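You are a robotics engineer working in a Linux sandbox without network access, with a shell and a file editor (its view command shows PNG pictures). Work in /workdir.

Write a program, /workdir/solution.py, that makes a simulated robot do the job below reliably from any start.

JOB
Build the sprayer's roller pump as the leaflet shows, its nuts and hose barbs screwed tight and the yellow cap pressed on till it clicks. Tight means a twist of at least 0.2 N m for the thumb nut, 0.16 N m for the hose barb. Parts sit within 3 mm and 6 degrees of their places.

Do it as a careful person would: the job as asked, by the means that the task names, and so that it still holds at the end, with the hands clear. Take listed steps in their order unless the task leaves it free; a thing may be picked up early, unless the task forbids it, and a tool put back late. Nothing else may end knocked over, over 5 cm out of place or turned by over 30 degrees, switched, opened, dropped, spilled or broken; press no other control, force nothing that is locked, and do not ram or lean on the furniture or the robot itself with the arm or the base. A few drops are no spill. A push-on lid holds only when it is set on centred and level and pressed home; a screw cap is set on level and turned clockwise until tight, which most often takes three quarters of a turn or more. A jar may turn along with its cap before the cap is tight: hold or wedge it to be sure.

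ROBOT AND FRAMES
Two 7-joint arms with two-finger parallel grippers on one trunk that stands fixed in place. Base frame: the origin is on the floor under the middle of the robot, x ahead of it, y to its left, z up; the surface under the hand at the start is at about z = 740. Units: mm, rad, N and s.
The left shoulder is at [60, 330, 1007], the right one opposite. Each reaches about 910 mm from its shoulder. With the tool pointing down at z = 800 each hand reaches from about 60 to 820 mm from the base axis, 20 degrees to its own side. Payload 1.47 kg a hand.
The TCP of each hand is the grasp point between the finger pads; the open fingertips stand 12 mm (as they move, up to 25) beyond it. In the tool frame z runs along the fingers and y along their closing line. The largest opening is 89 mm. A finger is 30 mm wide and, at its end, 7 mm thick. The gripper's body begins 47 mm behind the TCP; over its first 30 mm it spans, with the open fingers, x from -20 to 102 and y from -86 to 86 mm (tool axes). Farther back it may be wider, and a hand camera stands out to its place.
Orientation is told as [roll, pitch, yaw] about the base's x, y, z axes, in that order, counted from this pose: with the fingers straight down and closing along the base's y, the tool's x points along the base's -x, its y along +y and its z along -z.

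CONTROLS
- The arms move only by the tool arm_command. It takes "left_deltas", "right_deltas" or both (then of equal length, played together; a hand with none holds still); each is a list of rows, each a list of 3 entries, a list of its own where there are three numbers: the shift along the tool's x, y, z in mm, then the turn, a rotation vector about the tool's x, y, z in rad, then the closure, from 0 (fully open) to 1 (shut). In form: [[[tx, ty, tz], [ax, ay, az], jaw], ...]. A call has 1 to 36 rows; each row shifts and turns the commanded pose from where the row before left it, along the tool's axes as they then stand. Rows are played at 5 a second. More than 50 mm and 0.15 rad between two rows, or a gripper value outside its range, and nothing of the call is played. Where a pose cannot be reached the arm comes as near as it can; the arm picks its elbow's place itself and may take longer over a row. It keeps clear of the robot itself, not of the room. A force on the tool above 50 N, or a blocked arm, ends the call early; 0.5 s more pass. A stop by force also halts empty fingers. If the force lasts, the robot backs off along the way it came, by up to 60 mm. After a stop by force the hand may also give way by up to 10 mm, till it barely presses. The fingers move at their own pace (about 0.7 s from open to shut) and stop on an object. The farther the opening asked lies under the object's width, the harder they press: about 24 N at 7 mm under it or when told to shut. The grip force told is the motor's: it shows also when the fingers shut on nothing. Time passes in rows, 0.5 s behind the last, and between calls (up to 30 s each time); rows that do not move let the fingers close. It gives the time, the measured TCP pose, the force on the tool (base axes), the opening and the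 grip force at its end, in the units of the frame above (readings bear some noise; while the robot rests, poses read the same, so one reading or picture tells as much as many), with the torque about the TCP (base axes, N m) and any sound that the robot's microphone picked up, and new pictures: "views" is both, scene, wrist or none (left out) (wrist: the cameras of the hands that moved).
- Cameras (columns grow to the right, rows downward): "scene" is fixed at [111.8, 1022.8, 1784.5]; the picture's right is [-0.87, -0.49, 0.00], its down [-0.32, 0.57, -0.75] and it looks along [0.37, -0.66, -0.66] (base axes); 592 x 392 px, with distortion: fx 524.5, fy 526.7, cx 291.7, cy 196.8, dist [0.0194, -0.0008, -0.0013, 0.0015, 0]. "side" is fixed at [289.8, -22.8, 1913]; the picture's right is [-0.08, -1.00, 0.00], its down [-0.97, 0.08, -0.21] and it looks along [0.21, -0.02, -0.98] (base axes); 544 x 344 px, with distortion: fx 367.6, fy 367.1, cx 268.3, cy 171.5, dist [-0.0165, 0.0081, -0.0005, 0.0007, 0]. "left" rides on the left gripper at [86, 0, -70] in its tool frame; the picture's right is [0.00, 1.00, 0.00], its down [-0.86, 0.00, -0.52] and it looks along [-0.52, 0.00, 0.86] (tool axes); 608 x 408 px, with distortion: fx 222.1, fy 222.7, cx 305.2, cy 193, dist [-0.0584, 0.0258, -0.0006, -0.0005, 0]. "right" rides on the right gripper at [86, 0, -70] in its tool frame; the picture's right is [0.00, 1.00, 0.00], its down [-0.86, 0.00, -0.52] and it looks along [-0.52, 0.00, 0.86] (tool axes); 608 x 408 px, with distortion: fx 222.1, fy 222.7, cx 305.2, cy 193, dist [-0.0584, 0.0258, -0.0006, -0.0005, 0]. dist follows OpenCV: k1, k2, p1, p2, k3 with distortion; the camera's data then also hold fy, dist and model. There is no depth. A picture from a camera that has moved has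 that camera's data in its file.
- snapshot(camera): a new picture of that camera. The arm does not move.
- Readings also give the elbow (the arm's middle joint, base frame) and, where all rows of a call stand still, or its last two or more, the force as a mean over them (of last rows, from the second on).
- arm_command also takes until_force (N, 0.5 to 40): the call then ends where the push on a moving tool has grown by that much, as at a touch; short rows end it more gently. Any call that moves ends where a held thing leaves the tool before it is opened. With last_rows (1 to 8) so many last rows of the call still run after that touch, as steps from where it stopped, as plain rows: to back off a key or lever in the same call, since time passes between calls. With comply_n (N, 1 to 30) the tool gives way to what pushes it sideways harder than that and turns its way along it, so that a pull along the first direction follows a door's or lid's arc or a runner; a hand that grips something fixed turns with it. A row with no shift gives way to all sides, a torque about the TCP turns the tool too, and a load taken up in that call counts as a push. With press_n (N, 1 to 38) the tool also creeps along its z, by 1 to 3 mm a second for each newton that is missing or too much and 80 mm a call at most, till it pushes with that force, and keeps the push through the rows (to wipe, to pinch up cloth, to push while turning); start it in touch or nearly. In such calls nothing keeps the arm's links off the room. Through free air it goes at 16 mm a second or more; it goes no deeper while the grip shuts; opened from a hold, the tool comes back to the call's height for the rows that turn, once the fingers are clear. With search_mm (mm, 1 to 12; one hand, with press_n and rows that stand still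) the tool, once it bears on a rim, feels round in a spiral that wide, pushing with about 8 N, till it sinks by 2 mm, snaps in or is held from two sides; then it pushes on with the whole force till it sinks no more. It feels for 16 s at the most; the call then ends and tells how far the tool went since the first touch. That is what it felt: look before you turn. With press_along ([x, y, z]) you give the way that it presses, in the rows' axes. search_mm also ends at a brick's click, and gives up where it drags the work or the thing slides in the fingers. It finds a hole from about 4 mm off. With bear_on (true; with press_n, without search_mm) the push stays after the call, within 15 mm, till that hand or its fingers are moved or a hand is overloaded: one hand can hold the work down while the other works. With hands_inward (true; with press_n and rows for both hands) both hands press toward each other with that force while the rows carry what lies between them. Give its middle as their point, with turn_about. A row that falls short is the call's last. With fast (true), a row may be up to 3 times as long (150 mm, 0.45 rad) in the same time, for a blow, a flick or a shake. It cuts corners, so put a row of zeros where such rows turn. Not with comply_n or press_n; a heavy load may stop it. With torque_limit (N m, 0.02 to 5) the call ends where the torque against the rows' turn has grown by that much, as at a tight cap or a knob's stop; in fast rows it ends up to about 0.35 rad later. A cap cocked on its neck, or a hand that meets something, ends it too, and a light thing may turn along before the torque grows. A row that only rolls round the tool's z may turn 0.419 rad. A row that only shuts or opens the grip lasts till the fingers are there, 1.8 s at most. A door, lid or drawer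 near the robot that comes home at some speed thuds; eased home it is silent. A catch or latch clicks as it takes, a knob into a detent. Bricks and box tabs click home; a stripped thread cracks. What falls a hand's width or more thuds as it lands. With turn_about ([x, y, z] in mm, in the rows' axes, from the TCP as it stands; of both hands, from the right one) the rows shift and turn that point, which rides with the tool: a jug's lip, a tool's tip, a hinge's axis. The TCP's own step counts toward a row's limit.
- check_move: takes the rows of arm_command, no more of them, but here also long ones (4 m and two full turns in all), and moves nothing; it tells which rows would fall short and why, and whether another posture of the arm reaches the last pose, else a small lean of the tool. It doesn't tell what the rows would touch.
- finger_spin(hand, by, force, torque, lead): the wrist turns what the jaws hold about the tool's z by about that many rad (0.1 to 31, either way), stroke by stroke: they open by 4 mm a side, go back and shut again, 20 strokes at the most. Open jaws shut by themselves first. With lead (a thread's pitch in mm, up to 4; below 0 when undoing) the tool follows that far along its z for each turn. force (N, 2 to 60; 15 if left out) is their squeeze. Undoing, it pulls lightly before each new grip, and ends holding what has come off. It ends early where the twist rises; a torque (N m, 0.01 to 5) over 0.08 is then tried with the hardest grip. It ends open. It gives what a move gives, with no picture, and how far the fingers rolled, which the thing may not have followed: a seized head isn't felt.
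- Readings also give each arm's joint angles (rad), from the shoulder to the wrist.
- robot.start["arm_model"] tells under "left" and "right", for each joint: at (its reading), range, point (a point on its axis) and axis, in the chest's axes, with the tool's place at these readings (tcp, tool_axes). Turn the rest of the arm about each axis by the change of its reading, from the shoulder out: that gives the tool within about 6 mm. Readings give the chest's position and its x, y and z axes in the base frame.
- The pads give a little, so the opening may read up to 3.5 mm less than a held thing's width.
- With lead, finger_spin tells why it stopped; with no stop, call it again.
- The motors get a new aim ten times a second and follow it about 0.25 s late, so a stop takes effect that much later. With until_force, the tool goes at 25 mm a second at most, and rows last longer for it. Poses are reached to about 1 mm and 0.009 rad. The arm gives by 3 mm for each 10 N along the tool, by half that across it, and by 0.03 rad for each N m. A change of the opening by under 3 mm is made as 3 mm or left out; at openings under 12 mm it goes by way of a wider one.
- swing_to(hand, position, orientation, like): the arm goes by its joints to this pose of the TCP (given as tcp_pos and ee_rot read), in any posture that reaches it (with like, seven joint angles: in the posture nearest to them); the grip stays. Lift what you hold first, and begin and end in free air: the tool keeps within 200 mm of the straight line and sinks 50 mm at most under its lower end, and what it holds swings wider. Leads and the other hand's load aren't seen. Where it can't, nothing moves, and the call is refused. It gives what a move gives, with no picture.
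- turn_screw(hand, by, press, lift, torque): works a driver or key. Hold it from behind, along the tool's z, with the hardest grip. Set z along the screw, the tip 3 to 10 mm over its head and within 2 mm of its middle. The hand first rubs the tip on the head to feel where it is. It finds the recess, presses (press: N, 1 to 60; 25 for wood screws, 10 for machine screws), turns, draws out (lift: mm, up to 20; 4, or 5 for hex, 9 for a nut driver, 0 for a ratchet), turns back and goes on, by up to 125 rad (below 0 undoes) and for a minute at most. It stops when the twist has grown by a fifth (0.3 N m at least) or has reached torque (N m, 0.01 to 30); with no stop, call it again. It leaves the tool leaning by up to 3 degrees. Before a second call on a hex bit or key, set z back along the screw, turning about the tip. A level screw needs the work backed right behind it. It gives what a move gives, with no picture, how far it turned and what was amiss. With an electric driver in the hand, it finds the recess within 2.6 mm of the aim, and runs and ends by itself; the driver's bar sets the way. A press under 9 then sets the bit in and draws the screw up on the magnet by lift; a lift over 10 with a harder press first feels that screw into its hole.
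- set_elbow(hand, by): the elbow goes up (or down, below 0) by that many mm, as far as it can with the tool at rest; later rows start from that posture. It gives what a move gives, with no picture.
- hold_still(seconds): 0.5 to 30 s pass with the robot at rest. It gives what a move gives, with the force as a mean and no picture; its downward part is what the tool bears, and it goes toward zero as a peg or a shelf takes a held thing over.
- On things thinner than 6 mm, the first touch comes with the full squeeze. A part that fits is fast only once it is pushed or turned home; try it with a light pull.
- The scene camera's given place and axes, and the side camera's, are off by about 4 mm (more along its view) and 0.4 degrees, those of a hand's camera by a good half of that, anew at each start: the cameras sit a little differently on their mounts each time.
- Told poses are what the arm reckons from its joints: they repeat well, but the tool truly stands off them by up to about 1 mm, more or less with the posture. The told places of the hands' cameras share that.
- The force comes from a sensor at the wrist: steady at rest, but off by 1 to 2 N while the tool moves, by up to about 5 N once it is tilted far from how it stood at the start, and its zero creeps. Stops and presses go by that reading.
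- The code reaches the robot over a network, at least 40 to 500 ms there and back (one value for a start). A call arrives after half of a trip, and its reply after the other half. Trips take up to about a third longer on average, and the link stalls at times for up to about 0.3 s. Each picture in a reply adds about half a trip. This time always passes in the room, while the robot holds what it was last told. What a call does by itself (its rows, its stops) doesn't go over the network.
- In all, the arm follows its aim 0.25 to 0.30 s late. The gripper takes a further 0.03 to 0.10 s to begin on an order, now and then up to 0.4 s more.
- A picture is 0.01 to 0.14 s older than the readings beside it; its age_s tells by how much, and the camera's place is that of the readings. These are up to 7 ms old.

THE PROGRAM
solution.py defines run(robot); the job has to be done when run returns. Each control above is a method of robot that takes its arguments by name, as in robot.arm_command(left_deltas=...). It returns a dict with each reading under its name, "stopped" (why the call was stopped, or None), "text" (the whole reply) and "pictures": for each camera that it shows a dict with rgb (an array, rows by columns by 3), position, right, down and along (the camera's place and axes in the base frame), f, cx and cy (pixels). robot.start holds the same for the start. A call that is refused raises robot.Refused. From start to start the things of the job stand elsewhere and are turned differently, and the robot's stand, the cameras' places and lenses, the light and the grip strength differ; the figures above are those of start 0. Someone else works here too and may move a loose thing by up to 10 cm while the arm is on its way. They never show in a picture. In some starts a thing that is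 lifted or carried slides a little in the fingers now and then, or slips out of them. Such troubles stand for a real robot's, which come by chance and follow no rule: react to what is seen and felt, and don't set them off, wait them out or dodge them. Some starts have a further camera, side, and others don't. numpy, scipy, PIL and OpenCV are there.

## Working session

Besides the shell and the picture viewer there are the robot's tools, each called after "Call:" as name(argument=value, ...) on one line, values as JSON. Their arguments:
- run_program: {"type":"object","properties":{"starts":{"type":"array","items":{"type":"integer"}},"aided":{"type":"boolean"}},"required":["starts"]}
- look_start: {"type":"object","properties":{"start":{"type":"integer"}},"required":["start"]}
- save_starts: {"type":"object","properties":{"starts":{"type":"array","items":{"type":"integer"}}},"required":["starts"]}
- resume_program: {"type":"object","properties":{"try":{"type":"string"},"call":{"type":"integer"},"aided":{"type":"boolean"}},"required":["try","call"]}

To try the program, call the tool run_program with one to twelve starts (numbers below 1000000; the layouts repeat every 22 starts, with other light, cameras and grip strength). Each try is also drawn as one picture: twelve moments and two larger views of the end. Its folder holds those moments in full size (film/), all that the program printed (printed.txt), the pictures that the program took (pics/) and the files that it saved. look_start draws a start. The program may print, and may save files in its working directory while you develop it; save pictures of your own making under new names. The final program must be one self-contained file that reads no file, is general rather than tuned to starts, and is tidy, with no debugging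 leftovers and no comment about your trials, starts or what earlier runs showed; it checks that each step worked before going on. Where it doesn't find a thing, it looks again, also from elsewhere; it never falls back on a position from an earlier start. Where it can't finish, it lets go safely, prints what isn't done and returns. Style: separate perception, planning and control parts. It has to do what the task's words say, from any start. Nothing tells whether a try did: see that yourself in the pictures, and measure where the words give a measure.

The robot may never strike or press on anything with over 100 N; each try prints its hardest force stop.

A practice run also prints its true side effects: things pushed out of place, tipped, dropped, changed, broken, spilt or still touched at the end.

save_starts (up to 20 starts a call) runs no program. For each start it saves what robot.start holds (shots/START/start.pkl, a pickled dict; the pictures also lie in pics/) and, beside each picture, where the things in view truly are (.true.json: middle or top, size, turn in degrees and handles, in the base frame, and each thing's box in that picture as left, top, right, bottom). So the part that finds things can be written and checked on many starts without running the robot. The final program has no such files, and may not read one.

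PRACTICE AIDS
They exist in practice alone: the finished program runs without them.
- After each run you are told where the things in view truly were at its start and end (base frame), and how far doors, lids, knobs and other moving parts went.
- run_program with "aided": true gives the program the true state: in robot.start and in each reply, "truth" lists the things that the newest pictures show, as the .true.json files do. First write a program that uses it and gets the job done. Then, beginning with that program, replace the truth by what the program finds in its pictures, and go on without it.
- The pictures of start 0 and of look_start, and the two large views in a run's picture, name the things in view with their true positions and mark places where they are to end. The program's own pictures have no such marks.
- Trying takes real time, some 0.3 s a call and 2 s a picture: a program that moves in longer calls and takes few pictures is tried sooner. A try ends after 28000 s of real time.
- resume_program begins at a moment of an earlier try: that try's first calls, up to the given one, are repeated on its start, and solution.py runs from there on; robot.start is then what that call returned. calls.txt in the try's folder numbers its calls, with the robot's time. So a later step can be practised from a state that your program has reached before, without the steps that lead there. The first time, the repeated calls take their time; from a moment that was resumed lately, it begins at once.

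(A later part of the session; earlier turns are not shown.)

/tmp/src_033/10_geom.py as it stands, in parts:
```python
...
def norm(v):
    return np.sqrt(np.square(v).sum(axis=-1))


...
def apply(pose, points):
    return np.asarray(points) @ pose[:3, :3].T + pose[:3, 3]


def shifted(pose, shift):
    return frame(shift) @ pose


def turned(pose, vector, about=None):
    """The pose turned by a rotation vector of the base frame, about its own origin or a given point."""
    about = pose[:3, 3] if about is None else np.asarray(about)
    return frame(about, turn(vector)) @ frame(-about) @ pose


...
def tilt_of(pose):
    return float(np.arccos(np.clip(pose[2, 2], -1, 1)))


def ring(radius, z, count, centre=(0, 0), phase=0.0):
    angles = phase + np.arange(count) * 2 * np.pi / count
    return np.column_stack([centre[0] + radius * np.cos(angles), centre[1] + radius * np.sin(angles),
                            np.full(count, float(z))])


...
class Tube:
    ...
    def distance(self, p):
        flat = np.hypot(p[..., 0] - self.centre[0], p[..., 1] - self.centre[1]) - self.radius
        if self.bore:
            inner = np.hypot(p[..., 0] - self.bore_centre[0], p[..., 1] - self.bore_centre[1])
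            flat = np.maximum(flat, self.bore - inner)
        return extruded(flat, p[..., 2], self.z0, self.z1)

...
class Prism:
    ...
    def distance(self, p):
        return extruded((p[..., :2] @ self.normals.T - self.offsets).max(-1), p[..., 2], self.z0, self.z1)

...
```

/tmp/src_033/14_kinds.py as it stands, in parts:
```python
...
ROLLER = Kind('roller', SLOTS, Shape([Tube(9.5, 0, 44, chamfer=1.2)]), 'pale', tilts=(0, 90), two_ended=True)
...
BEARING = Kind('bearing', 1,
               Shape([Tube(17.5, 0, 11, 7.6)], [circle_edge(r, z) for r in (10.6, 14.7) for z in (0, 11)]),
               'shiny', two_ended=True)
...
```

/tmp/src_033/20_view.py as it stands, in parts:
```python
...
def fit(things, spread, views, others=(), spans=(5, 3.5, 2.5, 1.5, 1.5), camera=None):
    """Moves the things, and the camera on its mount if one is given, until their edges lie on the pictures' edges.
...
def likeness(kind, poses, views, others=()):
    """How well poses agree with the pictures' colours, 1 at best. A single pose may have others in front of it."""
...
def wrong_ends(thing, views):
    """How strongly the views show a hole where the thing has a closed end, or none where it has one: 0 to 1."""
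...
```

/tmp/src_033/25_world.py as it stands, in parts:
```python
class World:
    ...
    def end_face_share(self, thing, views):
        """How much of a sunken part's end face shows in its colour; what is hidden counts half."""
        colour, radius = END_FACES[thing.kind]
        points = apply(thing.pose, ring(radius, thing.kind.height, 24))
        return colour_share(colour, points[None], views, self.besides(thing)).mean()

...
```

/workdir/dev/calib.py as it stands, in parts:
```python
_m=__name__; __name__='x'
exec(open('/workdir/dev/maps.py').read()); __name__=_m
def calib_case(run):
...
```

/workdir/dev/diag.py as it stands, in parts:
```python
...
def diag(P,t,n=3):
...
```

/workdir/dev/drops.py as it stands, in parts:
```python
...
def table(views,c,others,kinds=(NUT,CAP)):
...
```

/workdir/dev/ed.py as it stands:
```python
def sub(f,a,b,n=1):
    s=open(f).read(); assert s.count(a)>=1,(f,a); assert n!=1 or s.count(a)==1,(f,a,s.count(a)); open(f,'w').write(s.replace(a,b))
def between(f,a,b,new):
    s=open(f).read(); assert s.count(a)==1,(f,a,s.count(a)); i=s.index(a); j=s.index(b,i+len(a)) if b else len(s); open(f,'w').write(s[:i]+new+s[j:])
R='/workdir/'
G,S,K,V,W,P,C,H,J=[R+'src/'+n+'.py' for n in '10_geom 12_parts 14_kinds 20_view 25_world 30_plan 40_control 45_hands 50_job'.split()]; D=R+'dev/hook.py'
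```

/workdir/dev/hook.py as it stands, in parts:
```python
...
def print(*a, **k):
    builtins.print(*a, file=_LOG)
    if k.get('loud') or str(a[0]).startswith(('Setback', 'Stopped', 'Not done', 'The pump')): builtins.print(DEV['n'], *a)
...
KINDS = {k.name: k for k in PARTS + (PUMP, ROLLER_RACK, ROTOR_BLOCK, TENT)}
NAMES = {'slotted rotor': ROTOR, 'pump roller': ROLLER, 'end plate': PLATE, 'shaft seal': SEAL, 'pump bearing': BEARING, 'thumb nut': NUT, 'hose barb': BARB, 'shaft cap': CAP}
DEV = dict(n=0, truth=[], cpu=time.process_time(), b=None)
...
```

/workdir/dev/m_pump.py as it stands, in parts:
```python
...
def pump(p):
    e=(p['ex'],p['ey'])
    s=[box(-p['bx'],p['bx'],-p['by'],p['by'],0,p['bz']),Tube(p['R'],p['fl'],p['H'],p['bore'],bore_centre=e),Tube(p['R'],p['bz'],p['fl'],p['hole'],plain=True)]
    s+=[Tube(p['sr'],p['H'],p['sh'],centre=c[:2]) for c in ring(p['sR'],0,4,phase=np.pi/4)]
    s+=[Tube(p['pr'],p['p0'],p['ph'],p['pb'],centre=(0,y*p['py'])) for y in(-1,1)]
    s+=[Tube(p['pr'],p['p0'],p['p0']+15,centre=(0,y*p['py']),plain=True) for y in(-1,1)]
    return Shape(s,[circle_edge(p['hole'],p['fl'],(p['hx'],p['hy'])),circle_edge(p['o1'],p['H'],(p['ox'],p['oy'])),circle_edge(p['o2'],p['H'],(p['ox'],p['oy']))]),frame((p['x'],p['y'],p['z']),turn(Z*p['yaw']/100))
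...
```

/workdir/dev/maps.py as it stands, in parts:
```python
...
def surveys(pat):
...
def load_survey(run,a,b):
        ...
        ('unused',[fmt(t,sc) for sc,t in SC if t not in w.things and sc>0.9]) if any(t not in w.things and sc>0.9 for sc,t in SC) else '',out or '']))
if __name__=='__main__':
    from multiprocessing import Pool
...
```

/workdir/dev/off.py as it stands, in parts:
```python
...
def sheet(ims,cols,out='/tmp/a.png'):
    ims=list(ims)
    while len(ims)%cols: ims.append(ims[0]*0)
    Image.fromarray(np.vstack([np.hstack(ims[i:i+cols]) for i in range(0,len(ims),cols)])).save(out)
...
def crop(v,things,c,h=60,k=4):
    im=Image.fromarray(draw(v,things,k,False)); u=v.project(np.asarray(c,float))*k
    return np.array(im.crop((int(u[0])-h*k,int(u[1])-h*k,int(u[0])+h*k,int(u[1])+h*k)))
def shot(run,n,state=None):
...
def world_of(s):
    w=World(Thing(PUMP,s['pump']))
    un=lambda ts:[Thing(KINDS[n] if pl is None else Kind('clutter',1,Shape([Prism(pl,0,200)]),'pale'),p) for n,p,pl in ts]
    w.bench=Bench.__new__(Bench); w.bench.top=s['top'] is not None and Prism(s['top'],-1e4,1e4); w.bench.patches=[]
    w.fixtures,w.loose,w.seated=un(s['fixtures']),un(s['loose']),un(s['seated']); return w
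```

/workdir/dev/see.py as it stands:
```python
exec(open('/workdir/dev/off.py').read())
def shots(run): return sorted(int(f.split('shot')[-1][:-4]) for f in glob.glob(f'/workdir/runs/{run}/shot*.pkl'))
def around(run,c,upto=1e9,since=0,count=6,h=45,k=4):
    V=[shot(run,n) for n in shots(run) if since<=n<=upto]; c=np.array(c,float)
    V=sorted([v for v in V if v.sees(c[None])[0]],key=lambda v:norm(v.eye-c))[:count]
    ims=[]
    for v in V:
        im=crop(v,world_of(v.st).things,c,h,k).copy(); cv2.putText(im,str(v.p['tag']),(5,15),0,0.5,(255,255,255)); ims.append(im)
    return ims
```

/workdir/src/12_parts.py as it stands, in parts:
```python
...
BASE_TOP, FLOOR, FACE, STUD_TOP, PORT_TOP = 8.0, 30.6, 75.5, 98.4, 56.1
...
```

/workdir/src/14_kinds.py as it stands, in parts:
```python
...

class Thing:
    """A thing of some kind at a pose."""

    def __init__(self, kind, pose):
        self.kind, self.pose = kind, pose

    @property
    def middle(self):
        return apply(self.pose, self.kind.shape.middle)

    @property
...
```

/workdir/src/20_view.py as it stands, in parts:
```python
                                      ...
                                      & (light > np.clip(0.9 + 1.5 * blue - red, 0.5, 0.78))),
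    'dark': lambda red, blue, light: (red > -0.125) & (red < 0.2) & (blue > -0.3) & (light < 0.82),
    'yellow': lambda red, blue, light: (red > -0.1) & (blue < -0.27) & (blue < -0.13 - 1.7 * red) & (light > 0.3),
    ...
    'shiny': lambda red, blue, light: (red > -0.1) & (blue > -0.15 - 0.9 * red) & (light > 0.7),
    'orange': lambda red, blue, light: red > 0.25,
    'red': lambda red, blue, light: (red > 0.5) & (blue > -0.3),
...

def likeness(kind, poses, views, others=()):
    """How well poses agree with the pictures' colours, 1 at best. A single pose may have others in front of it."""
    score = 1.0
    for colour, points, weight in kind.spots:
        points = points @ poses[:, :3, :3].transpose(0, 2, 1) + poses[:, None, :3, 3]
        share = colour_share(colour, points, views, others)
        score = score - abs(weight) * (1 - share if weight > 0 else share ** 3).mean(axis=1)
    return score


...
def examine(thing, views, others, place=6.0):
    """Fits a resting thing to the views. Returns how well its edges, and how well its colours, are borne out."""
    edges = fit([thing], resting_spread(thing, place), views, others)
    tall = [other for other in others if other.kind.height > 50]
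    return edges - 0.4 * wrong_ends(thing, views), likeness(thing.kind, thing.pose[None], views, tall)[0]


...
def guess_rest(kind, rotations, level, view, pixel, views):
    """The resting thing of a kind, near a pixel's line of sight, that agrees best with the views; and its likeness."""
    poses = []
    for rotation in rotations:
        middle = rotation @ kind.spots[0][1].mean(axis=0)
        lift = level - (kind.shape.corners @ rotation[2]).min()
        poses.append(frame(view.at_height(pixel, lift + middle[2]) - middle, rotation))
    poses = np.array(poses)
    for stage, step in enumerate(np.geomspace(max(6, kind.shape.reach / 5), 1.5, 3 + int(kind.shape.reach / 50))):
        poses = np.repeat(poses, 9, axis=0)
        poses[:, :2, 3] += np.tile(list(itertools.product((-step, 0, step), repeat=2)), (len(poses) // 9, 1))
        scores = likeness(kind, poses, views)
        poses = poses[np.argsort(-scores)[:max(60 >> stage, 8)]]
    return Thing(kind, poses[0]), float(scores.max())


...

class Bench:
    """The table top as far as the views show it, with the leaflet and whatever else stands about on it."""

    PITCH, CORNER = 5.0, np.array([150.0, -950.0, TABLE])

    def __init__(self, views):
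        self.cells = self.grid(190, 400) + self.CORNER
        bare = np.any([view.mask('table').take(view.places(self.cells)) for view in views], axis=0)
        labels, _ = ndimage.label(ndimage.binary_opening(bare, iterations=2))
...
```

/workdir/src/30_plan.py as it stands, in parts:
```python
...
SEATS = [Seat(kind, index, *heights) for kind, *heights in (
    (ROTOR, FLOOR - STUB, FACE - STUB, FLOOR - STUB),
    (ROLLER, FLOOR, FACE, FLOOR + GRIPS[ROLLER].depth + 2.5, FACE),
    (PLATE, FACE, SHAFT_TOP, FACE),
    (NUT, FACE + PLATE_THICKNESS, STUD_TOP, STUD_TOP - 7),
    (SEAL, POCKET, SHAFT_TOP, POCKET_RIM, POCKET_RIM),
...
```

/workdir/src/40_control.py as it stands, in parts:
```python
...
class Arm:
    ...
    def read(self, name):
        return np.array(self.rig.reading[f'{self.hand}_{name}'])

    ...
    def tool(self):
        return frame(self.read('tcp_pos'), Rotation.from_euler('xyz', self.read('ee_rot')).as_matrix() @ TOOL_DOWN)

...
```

View /tmp/a.png

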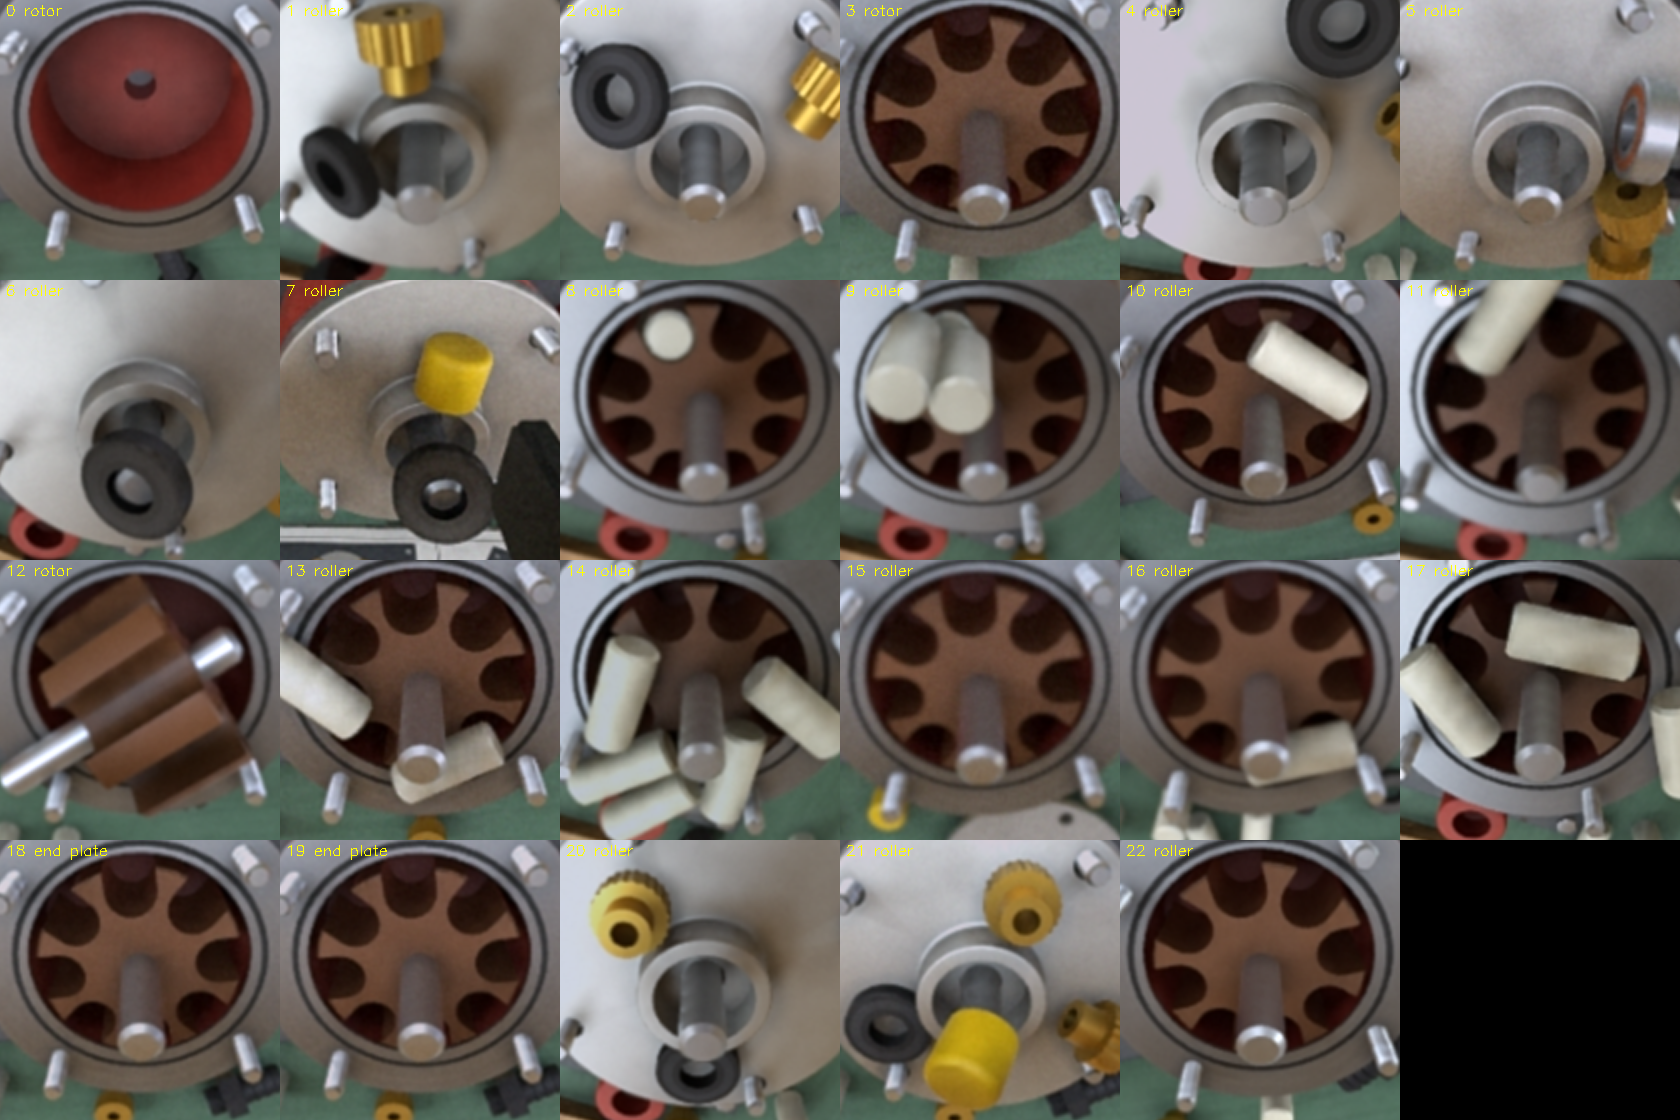

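```bash
cd /workdir && export OMP_NUM_THREADS=1 OPENBLAS_NUM_THREADS=1; python - <<'E'
exec(open('/workdir/dev/ed.py').read())
sub(V,"    'dark': lambda","    'ivory': lambda red, blue, light: (red > -0.125) & (red < 0.15) & (blue < 0.01) & (blue > -0.3) & (light > 0.8),\n    'dark': lambda")
sub(V,"def likeness(kind, poses, views, others=()):","def likeness(spots, poses, views, others=()):")
sub(V,"    for colour, points, weight in kind.spots:","    for colour, points, weight in spots:")
sub(V,"likeness(thing.kind, thing.pose[None], views, tall)","likeness(thing.kind.spots, thing.pose[None], views, tall)")
sub(V,"scores = likeness(kind, poses, views)","scores = likeness(kind.spots, poses, views)")
sub(V,"class Bench:",'''def perched_pose(kind, pump, views, others):
    """The pose over the pump, at any tilt, that agrees best with the views' colours, by a narrowing random search."""
    random, spots = np.random.default_rng(len(others)), SPOTS_ON_PUMP.get(kind, kind.spots)
    middles = apply(pump.pose, random.uniform((-70, -105, FACE - 10), (70, 105, FACE + 55), (12000, 3)))
    turns = Rotation.from_rotvec(np.zeros_like(middles))
    for step in (8, 8, 6, 4, 3, 2, 1.4, 1, 0):
        poses = np.tile(np.eye(4), (len(middles), 1, 1))
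        poses[:, :3, :3], poses[:, :3, 3] = turns.as_matrix(), middles - turns.apply(kind.shape.middle)
        scores = likeness(spots, poses, views)
        for other in others:
            if other.kind.colour == kind.colour:
                scores -= other.distance(middles) < 5
        best = np.repeat(np.argsort(-scores)[:50], 80)
        middles = middles[best] + random.normal(0, step / 2, (len(best), 3))
        turns = Rotation.from_rotvec(random.normal(0, step / 10, (len(best), 3))) * turns[best]
    return poses[best[0]], scores.max()


def find_perched(kind, pump, views, others):
    """A thing that has come to rest on top of the pump, or None."""
    pose, colours = perched_pose(kind, pump, views, others)
    guess, edges = Thing(kind, pose), {}
    for spin in (0 * X, np.pi * X, *(way * np.pi / 2 * axis for way in (-1, 1) for axis in (X, Y))):
        thing = Thing(kind, turned(pose, pose[:3, :3] @ spin, guess.middle))
        for _ in range(3):
            edges[thing] = fit([thing], np.diag([3, 3, 3, 0.2, 0.2, 0.2]) ** 2, views, others)
        edges[thing] -= 0.4 * wrong_ends(thing, views)
    best = max(edges, key=edges.get)
    return best, edges[best], colours


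class Bench:''')
sub(K,"\n\nclass Thing:",'''
# Against the pump's bare metal, some parts stand out by other colours than on the table.
SPOTS_ON_PUMP = {ROLLER: [('ivory', points, weight) for _, points, weight in ROLLER.spots],
                 BEARING: [('orange', ring(12.6, BEARING.height, 16), 1.5), ('orange', ring(17, 5, 16), -0.6),
                           ('orange', ring(4, BEARING.height, 6), -0.6)]}


class Thing:''')
E
cat > dev/perch.py <<'E'
__name__='x'
exec(open('/workdir/dev/maps.py').read())
def job(a):
    key,kinds=a; kinds=[KINDS[k] for k in kinds]
    V,w,T=load_survey(*key); c=w.pump.pose[:3,3]; out=[]
    close=[v for v in V if norm((v.tool[:3,3]-c)[:2])<20 and v.tool[2,3]<c[2]+180]
    for kind in kinds:
        t0=time.process_time(); th,e,col=find_perched(kind,w.pump,close,w.things)
        tr=min([t for t in T if NAMES[t['name']] is kind],key=lambda t:norm(t['centre']-th.middle),default=None)
        ok=tr and norm(tr['centre']-th.middle)<12
        ims=[crop(v,[th],th.middle,35,3).copy() for v in close[-4::2]]; im=np.hstack(ims); cv2.putText(im,f'{kind.name[:6]} {e:.2f} {col:.2f}',(5,15),0,0.5,(255,255,0))
        out.append((f"{key[0][-3:]} {key[1]} {kind.name[:6]} e{e:.2f} c{col:.2f} {(th.middle-c).round()} tilt {np.degrees(tilt_of(th.pose)):.0f} {time.process_time()-t0:.0f}s"+(f" TRUE {(tr['centre']-th.middle).round(1)} {tr['tilt']}" if ok else ''),im))
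    return out
keys=[k for k in surveys('032*') if k[1]>0]
R,N,SE,B,CA,BA,RO='roller','thumb nut','seal','bearing','cap','hose barb','rotor'
jobs={0:[RO],1:[N,SE,B],2:[N,SE,BA],3:[RO],4:[N,SE],5:[B,CA],6:[SE,N],7:[CA,B],8:[R],9:[R],10:[R],11:[R],12:[RO],13:[R],15:[R,'end plate'],16:[R],17:[R],20:[N,SE],21:[CA,B],22:[R]}
from multiprocessing import Pool
cv2.setNumThreads(1); ims=[]
sys.modules['x']=sys.modules['__main__']
with Pool(2) as p:
    for r in p.imap(job,[(keys[i],k) for i,k in jobs.items()]):
        for s,im in r: print(s,flush=True); ims.append(im)
sheet(ims,4)
E
timeout 570 python dev/perch.py
```

```text
101 45 rotor e0.10 c0.17 [43. 28. 48.] tilt 100 5s
101 226 thumb  e0.82 c0.91 [-20.  34.  96.] tilt 90 4s TRUE [-0.4  0.2 -0.1] 90
101 226 seal e0.86 c0.94 [-25. -16.  98.] tilt 41 3s TRUE [-0.2 -0.3 -0.1] 138
101 226 bearin e0.22 c0.45 [-17.  80.  76.] tilt 119 3s
101 304 thumb  e0.83 c0.89 [-19.  43.  97.] tilt 90 4s
101 304 seal e0.46 c0.92 [-27. -25.  96.] tilt 11 4s
101 304 hose b e0.28 c0.79 [-25. -23.  97.] tilt 37 5s
107 53 rotor e0.20 c0.63 [ 13. -14.  63.] tilt 123 6s
109 164 thumb  e0.40 c0.87 [48. 24. 97.] tilt 101 3s TRUE [-0.4 -1.  -1.3] 90
109 164 seal e0.63 c0.88 [14. 49. 88.] tilt 178 3s TRUE [-0.8  0.9 -0.4] 180
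109 256 bearin e0.19 c0.56 [-14.  95.  62.] tilt 61 3s
109 256 cap e0.35 c0.86 [ 52.  22. 100.] tilt 85 3s
118 163 seal e0.84 c0.93 [ -1.  -1. 123.] tilt 155 2s TRUE [0.4 0.4 0.2] 26
118 163 thumb  e-0.08 c-0.13 [-80. -40.  65.] tilt 127 2s
118 270 cap e0.64 c0.82 [-34.   6.  96.] tilt 89 2s
118 270 bearin e0.25 c0.51 [-13.  81.  80.] tilt 62 1s
119 99 roller e0.46 c0.40 [-24.  26.  59.] tilt 68 3s TRUE [ 2.3 -2.3 -6.9] 0
119 176 roller e0.60 c0.79 [-34.  19.  97.] tilt 175 4s TRUE [ 0.7 -0.8  0.3] 4
136 97 roller e0.80 c0.87 [-15.  22.  83.] tilt 88 3s TRUE [ 0.4  0.  -0.7] 90
136 182 roller e0.80 c0.92 [-22.  37.  84.] tilt 78 3s TRUE [ 0.1 -0.2 -0.3] 100
143 54 rotor e0.65 c0.70 [  7. -11.  80.] tilt 85 6s TRUE [ 0.1 -0.8 -0.5] 85
144 97 roller e0.74 c0.90 [31.  6. 84.] tilt 90 3s TRUE [ 0.   0.6 -0.8] 90
146 76 roller e0.15 c0.50 [109.  22. 101.] tilt 67 3s
146 76 end pl e0.15 c0.47 [-23. -74.  52.] tilt 50 7s
148 98 roller e0.81 c0.89 [27. 13. 83.] tilt 92 3s TRUE [-0.  -0.1 -0.6] 90
148 181 roller e0.84 c0.92 [59.  3. 84.] tilt 87 3s TRUE [ 0.5 -0.  -0.7] 90
149 255 thumb  e0.32 c0.87 [-33.  22.  92.] tilt 161 4s TRUE [ 0.8 -4.   2.3] 180
149 255 seal e0.85 c0.88 [ 14. -38.  88.] tilt 179 3s TRUE [-0.7  0.  -0.5] 180
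149 333 cap e0.69 c0.93 [  2.  -3. 128.] tilt 22 3s
149 333 bearin e0.20 c0.46 [-14.  77.  79.] tilt 80 3s
150 75 roller e0.26 c0.67 [-13. 120.  87.] tilt 149 4s
```

View /tmp/a.png

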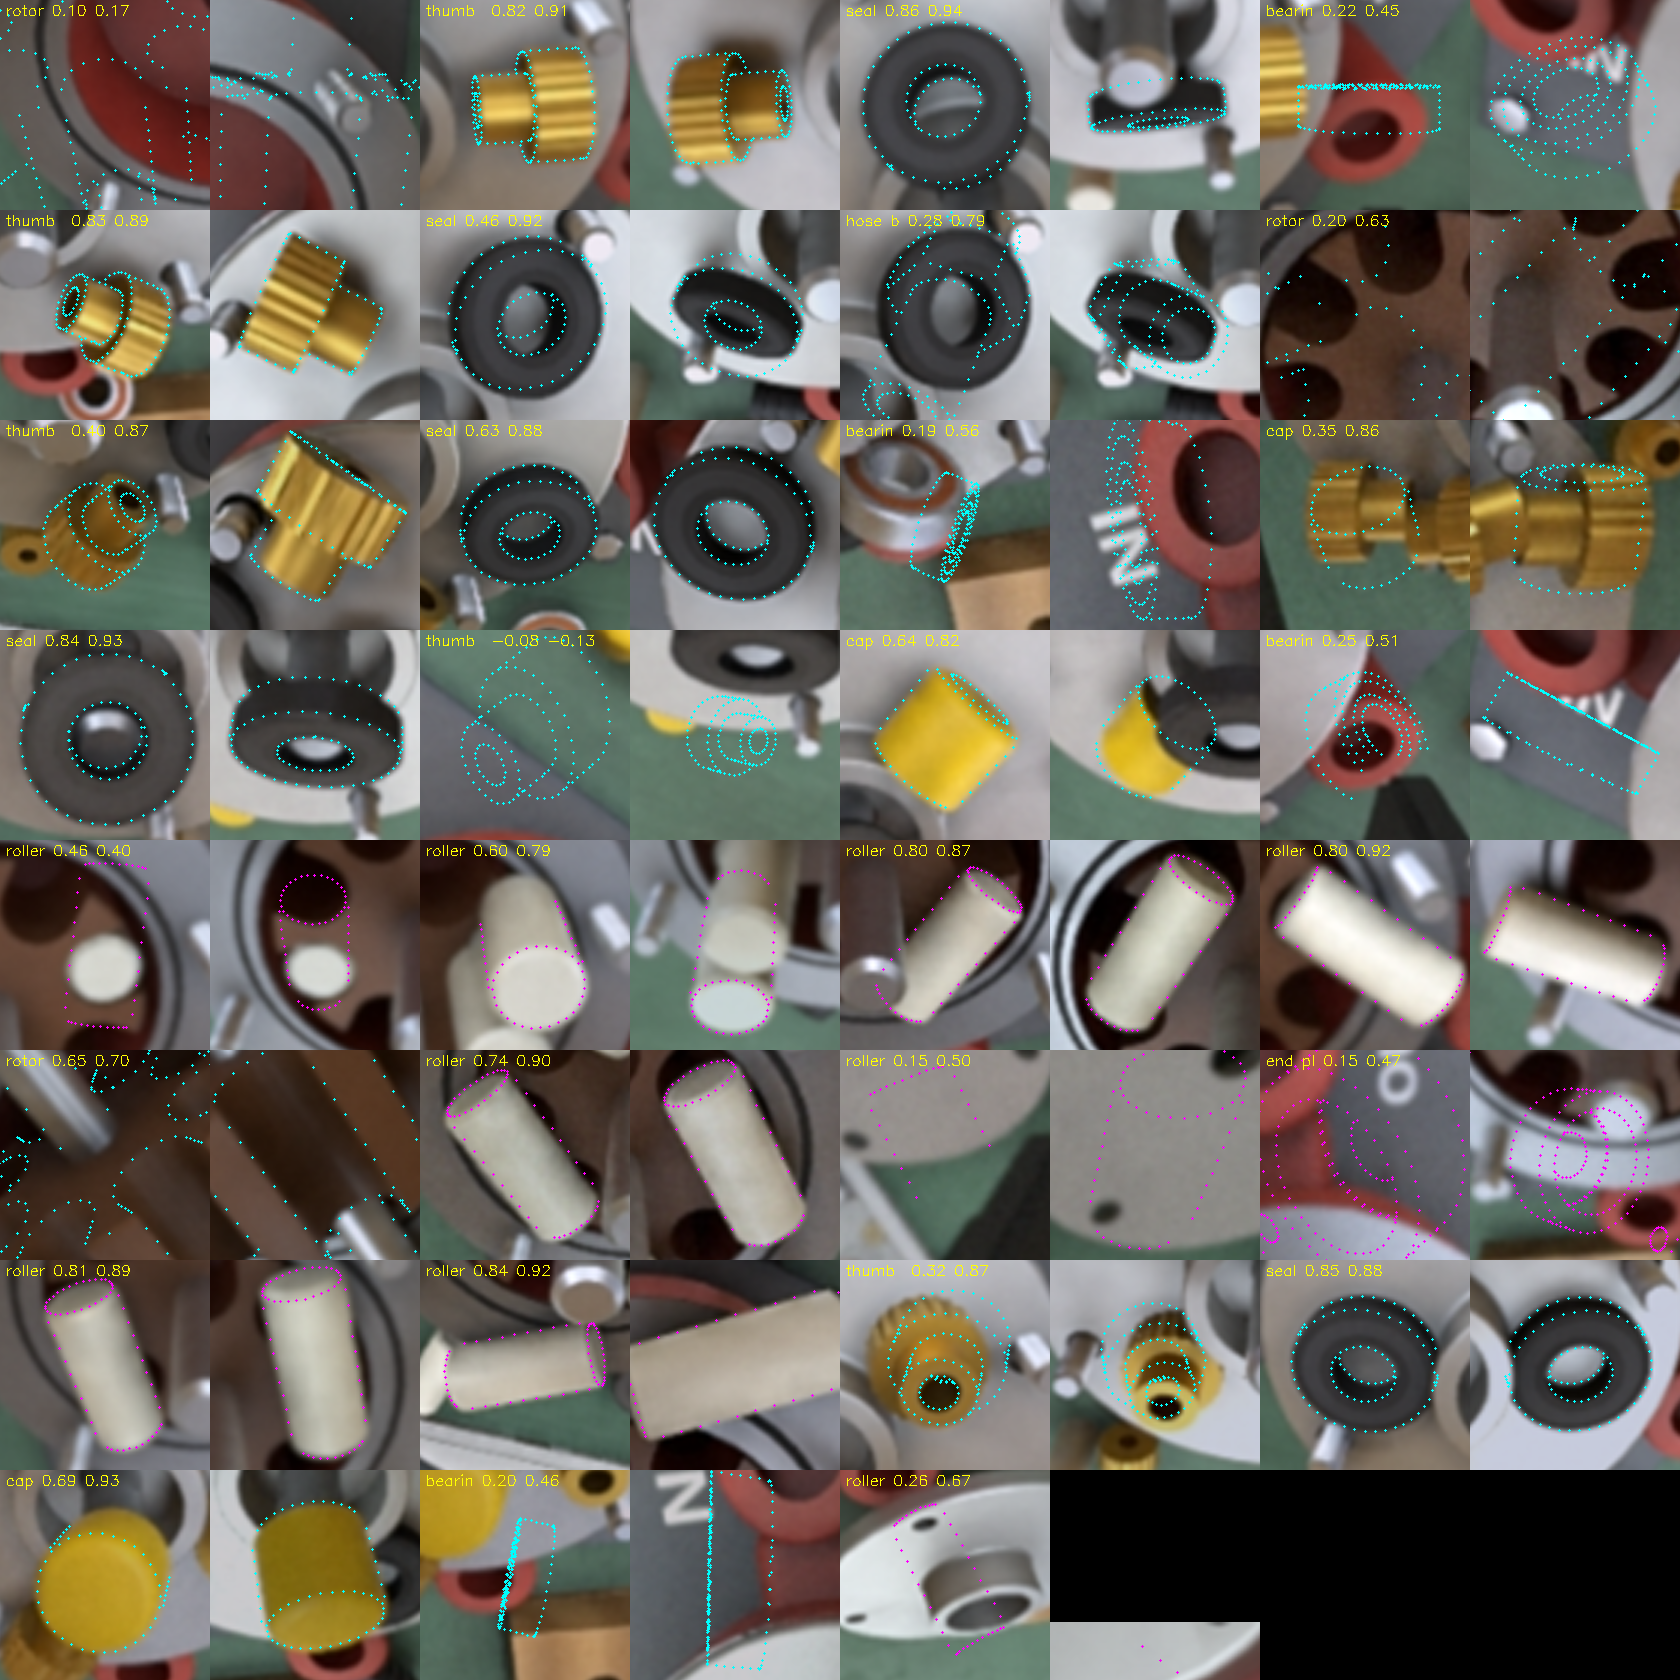

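```bash
cd /workdir && export OMP_NUM_THREADS=1 OPENBLAS_NUM_THREADS=1; python - <<'E'
exec(open('/workdir/dev/ed.py').read())
sub(V,"'orange': lambda red, blue, light: red > 0.25,","'orange': lambda red, blue, light: (red > 0.25) & (blue < -0.3 * red) & (blue > -0.13 - 1.7 * red),")
between(V,"def perched_pose","class Bench:",'''def perched_pose(kind, pump, views, others, random):
    """The pose over the pump, at any tilt, that agrees best with the views' colours: a narrowing random search."""
    middles = apply(pump.pose, random.uniform((-70, -105, FACE - 10), (70, 105, FACE + 55), (12000, 3)))
    turns = Rotation.from_rotvec(np.zeros_like(middles))
    for step in (8, 8, 6, 4, 3, 2, 1.4, 1, 0):
        poses = np.tile(np.eye(4), (len(middles), 1, 1))
        poses[:, :3, :3], poses[:, :3, 3] = turns.as_matrix(), middles - turns.apply(kind.shape.middle)
        scores = likeness(SPOTS_ON_PUMP.get(kind, kind.spots), poses, views)
        scores -= sum(other.distance(middles) < 5 for other in others if other.kind.colour == kind.colour)
        best = np.repeat(np.argsort(-scores)[:50], 80)
        middles = middles[best] + random.normal(0, step / 2, (len(best), 3))
        turns = Rotation.from_rotvec(random.normal(0, step / 10, (len(best), 3))) * turns[best]
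    return poses[best[0]]


def find_perched(kind, places, pump, views, others):
    """The thing that best explains the views if it rests on top of the pump or at one of the places; its score."""
    random, scores = np.random.default_rng(), {}

    def weigh(pose, spin):
        thing = Thing(kind, turned(pose, spin, apply(pose, kind.shape.middle)))
        edges = [fit([thing], np.diag([3, 3, 3, 0.2, 0.2, 0.2]) ** 2, views, others) for _ in range(2)][-1]
        colours = likeness(SPOTS_ON_PUMP.get(kind, kind.spots), thing.pose[None], views)[0]
        scores[thing] = edges - 0.4 * wrong_ends(thing, views) + colours / 2

    guess = perched_pose(kind, pump, views, others, random)
    for spin in np.array([0 * X, 2 * X, X, -X, Y, -Y]) * np.pi / 2:
        weigh(guess, guess[:3, :3] @ spin)
    for place, share in itertools.product(places, (0, 1 / 3, 2 / 3)[:3 if kind.period else 1]):
        weigh(place, share * kind.period * Z)
    for _ in range(15):
        weigh(max(scores, key=scores.get).pose, random.normal(0, 0.25, 3))
    best = max(scores, key=scores.get)
    return best, scores[best]


''')
sub('/workdir/dev/perch.py',"th,e,col=find_perched(kind,w.pump,close,w.things)","col=0; th,e=find_perched(kind,[shifted(s.pose(w),(h-s.height)*Z) for s in SEATS if s.kind is kind and (kind is not ROLLER) for h in (s.height,s.entry)],w.pump,close,w.things)")
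E
timeout 400 python dev/perch.py
cat > /tmp/v.py <<'E'
exec(open('/workdir/dev/see.py').read())
import re
for f in sorted(sum([glob.glob(f'/workdir/runs/{r}_*/log.txt') for r in('028','033')],[])):
    L=open(f).read().split('\n'); run=f.split('/')[-2]
    for i,l in enumerate(L):
        if '# top bearing' in l:
            n=int([x for x in L[:i] if re.match(r'\d+ [lr] ',x)][-1].split()[0])+1
            try: v=shot(run,n)
            except Exception: continue
            w=world_of(v.st); t=Thing(BEARING,[s for s in SEATS if s.kind is BEARING][0].pose(w))
            print(l.split(')')[1].split()[0],'%.2f'%w.end_face_share(t,[v]),end='; ')
E
python /tmp/v.py
```

```text
101 45 rotor e0.16 c0.00 [ 43. -31.  37.] tilt 86 13s
101 226 thumb  e1.27 c0.00 [-20.  34.  96.] tilt 90 13s TRUE [-0.4  0.2 -0.1] 90
101 226 seal e1.29 c0.00 [-25. -16.  98.] tilt 41 7s TRUE [-0.2 -0.3 -0.2] 138
101 226 bearin e0.44 c0.00 [-30. 132.  63.] tilt 39 5s
101 304 thumb  e1.28 c0.00 [-19.  43.  97.] tilt 90 13s
101 304 seal e1.31 c0.00 [-27. -25.  96.] tilt 30 9s
101 304 hose b e0.67 c0.00 [-26. -23.  97.] tilt 39 14s
107 53 rotor e0.73 c0.00 [ 0.  0. 68.] tilt 1 13s TRUE [ 0.8  0.1 -0. ] 0
109 164 thumb  e1.04 c0.00 [48. 23. 96.] tilt 90 10s TRUE [-0.9 -0.2  0.3] 90
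109 164 seal e1.04 c0.00 [14. 49. 88.] tilt 1 8s TRUE [-0.8  0.9 -0.3] 180
109 256 bearin e0.32 c0.00 [-27. 121.  58.] tilt 39 6s
109 256 cap e0.63 c0.00 [ 52.  23. 100.] tilt 90 6s
118 163 seal e1.26 c0.00 [ -1.  -1. 123.] tilt 25 3s TRUE [0.4 0.4 0.2] 26
118 163 thumb  e0.09 c0.00 [-91. -40.  45.] tilt 66 4s
118 270 cap e0.80 c0.00 [-34.   8. 100.] tilt 69 3s
118 270 bearin e0.38 c0.00 [-41. 113.  64.] tilt 43 3s
119 99 roller e0.59 c0.00 [-20.  21.  67.] tilt 48 5s
119 176 roller e0.98 c0.00 [-34.  19.  97.] tilt 5 7s TRUE [ 0.7 -0.8  0.4] 4
136 97 roller e1.20 c0.00 [-15.  22.  83.] tilt 92 8s TRUE [ 0.4  0.  -0.7] 90
136 182 roller e1.23 c0.00 [-22.  37.  84.] tilt 78 6s TRUE [ 0.1 -0.2 -0.3] 100
143 54 rotor e1.00 c0.00 [  7. -11.  80.] tilt 85 12s TRUE [ 0.1 -0.8 -0.5] 85
144 97 roller e1.20 c0.00 [31.  7. 84.] tilt 92 5s TRUE [ 0.1  0.5 -0.8] 90
146 76 roller e0.30 c0.00 [102.  20. 106.] tilt 81 4s
146 76 end pl e0.33 c0.00 [-12. -70.  56.] tilt 62 14s
148 98 roller e1.25 c0.00 [27. 13. 83.] tilt 88 5s TRUE [-0.  -0.1 -0.7] 90
148 181 roller e1.29 c0.00 [59.  3. 84.] tilt 87 5s TRUE [ 0.5 -0.  -0.7] 90
149 255 thumb  e0.85 c0.00 [-32.  18.  84.] tilt 2 9s TRUE [-0.4  0.3 10. ] 180
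149 255 seal e1.23 c0.00 [ 14. -38.  88.] tilt 0 7s TRUE [-0.7  0.  -0.5] 180
149 333 cap e1.17 c0.00 [  2.  -3. 128.] tilt 22 6s
149 333 bearin e0.40 c0.00 [-47. 134.  63.] tilt 39 5s
150 75 roller e0.47 c0.00 [-12. 116.  91.] tilt 62 4s
0.64 0.64; 0.85 0.85; 0.77 0.77; 0.56 0.56; 0.89 0.89; 0.89 0.89; 0.89 0.89; 0.89 0.89; 0.85 0.85; 0.89 0.89; 0.87 0.83; 0.89 0.89; 0.87 0.87; 0.87 0.87; 0.89 0.89; 0.89 0.89; 0.64 0.64; 0.85 0.85; 0.85 0.85; 
```

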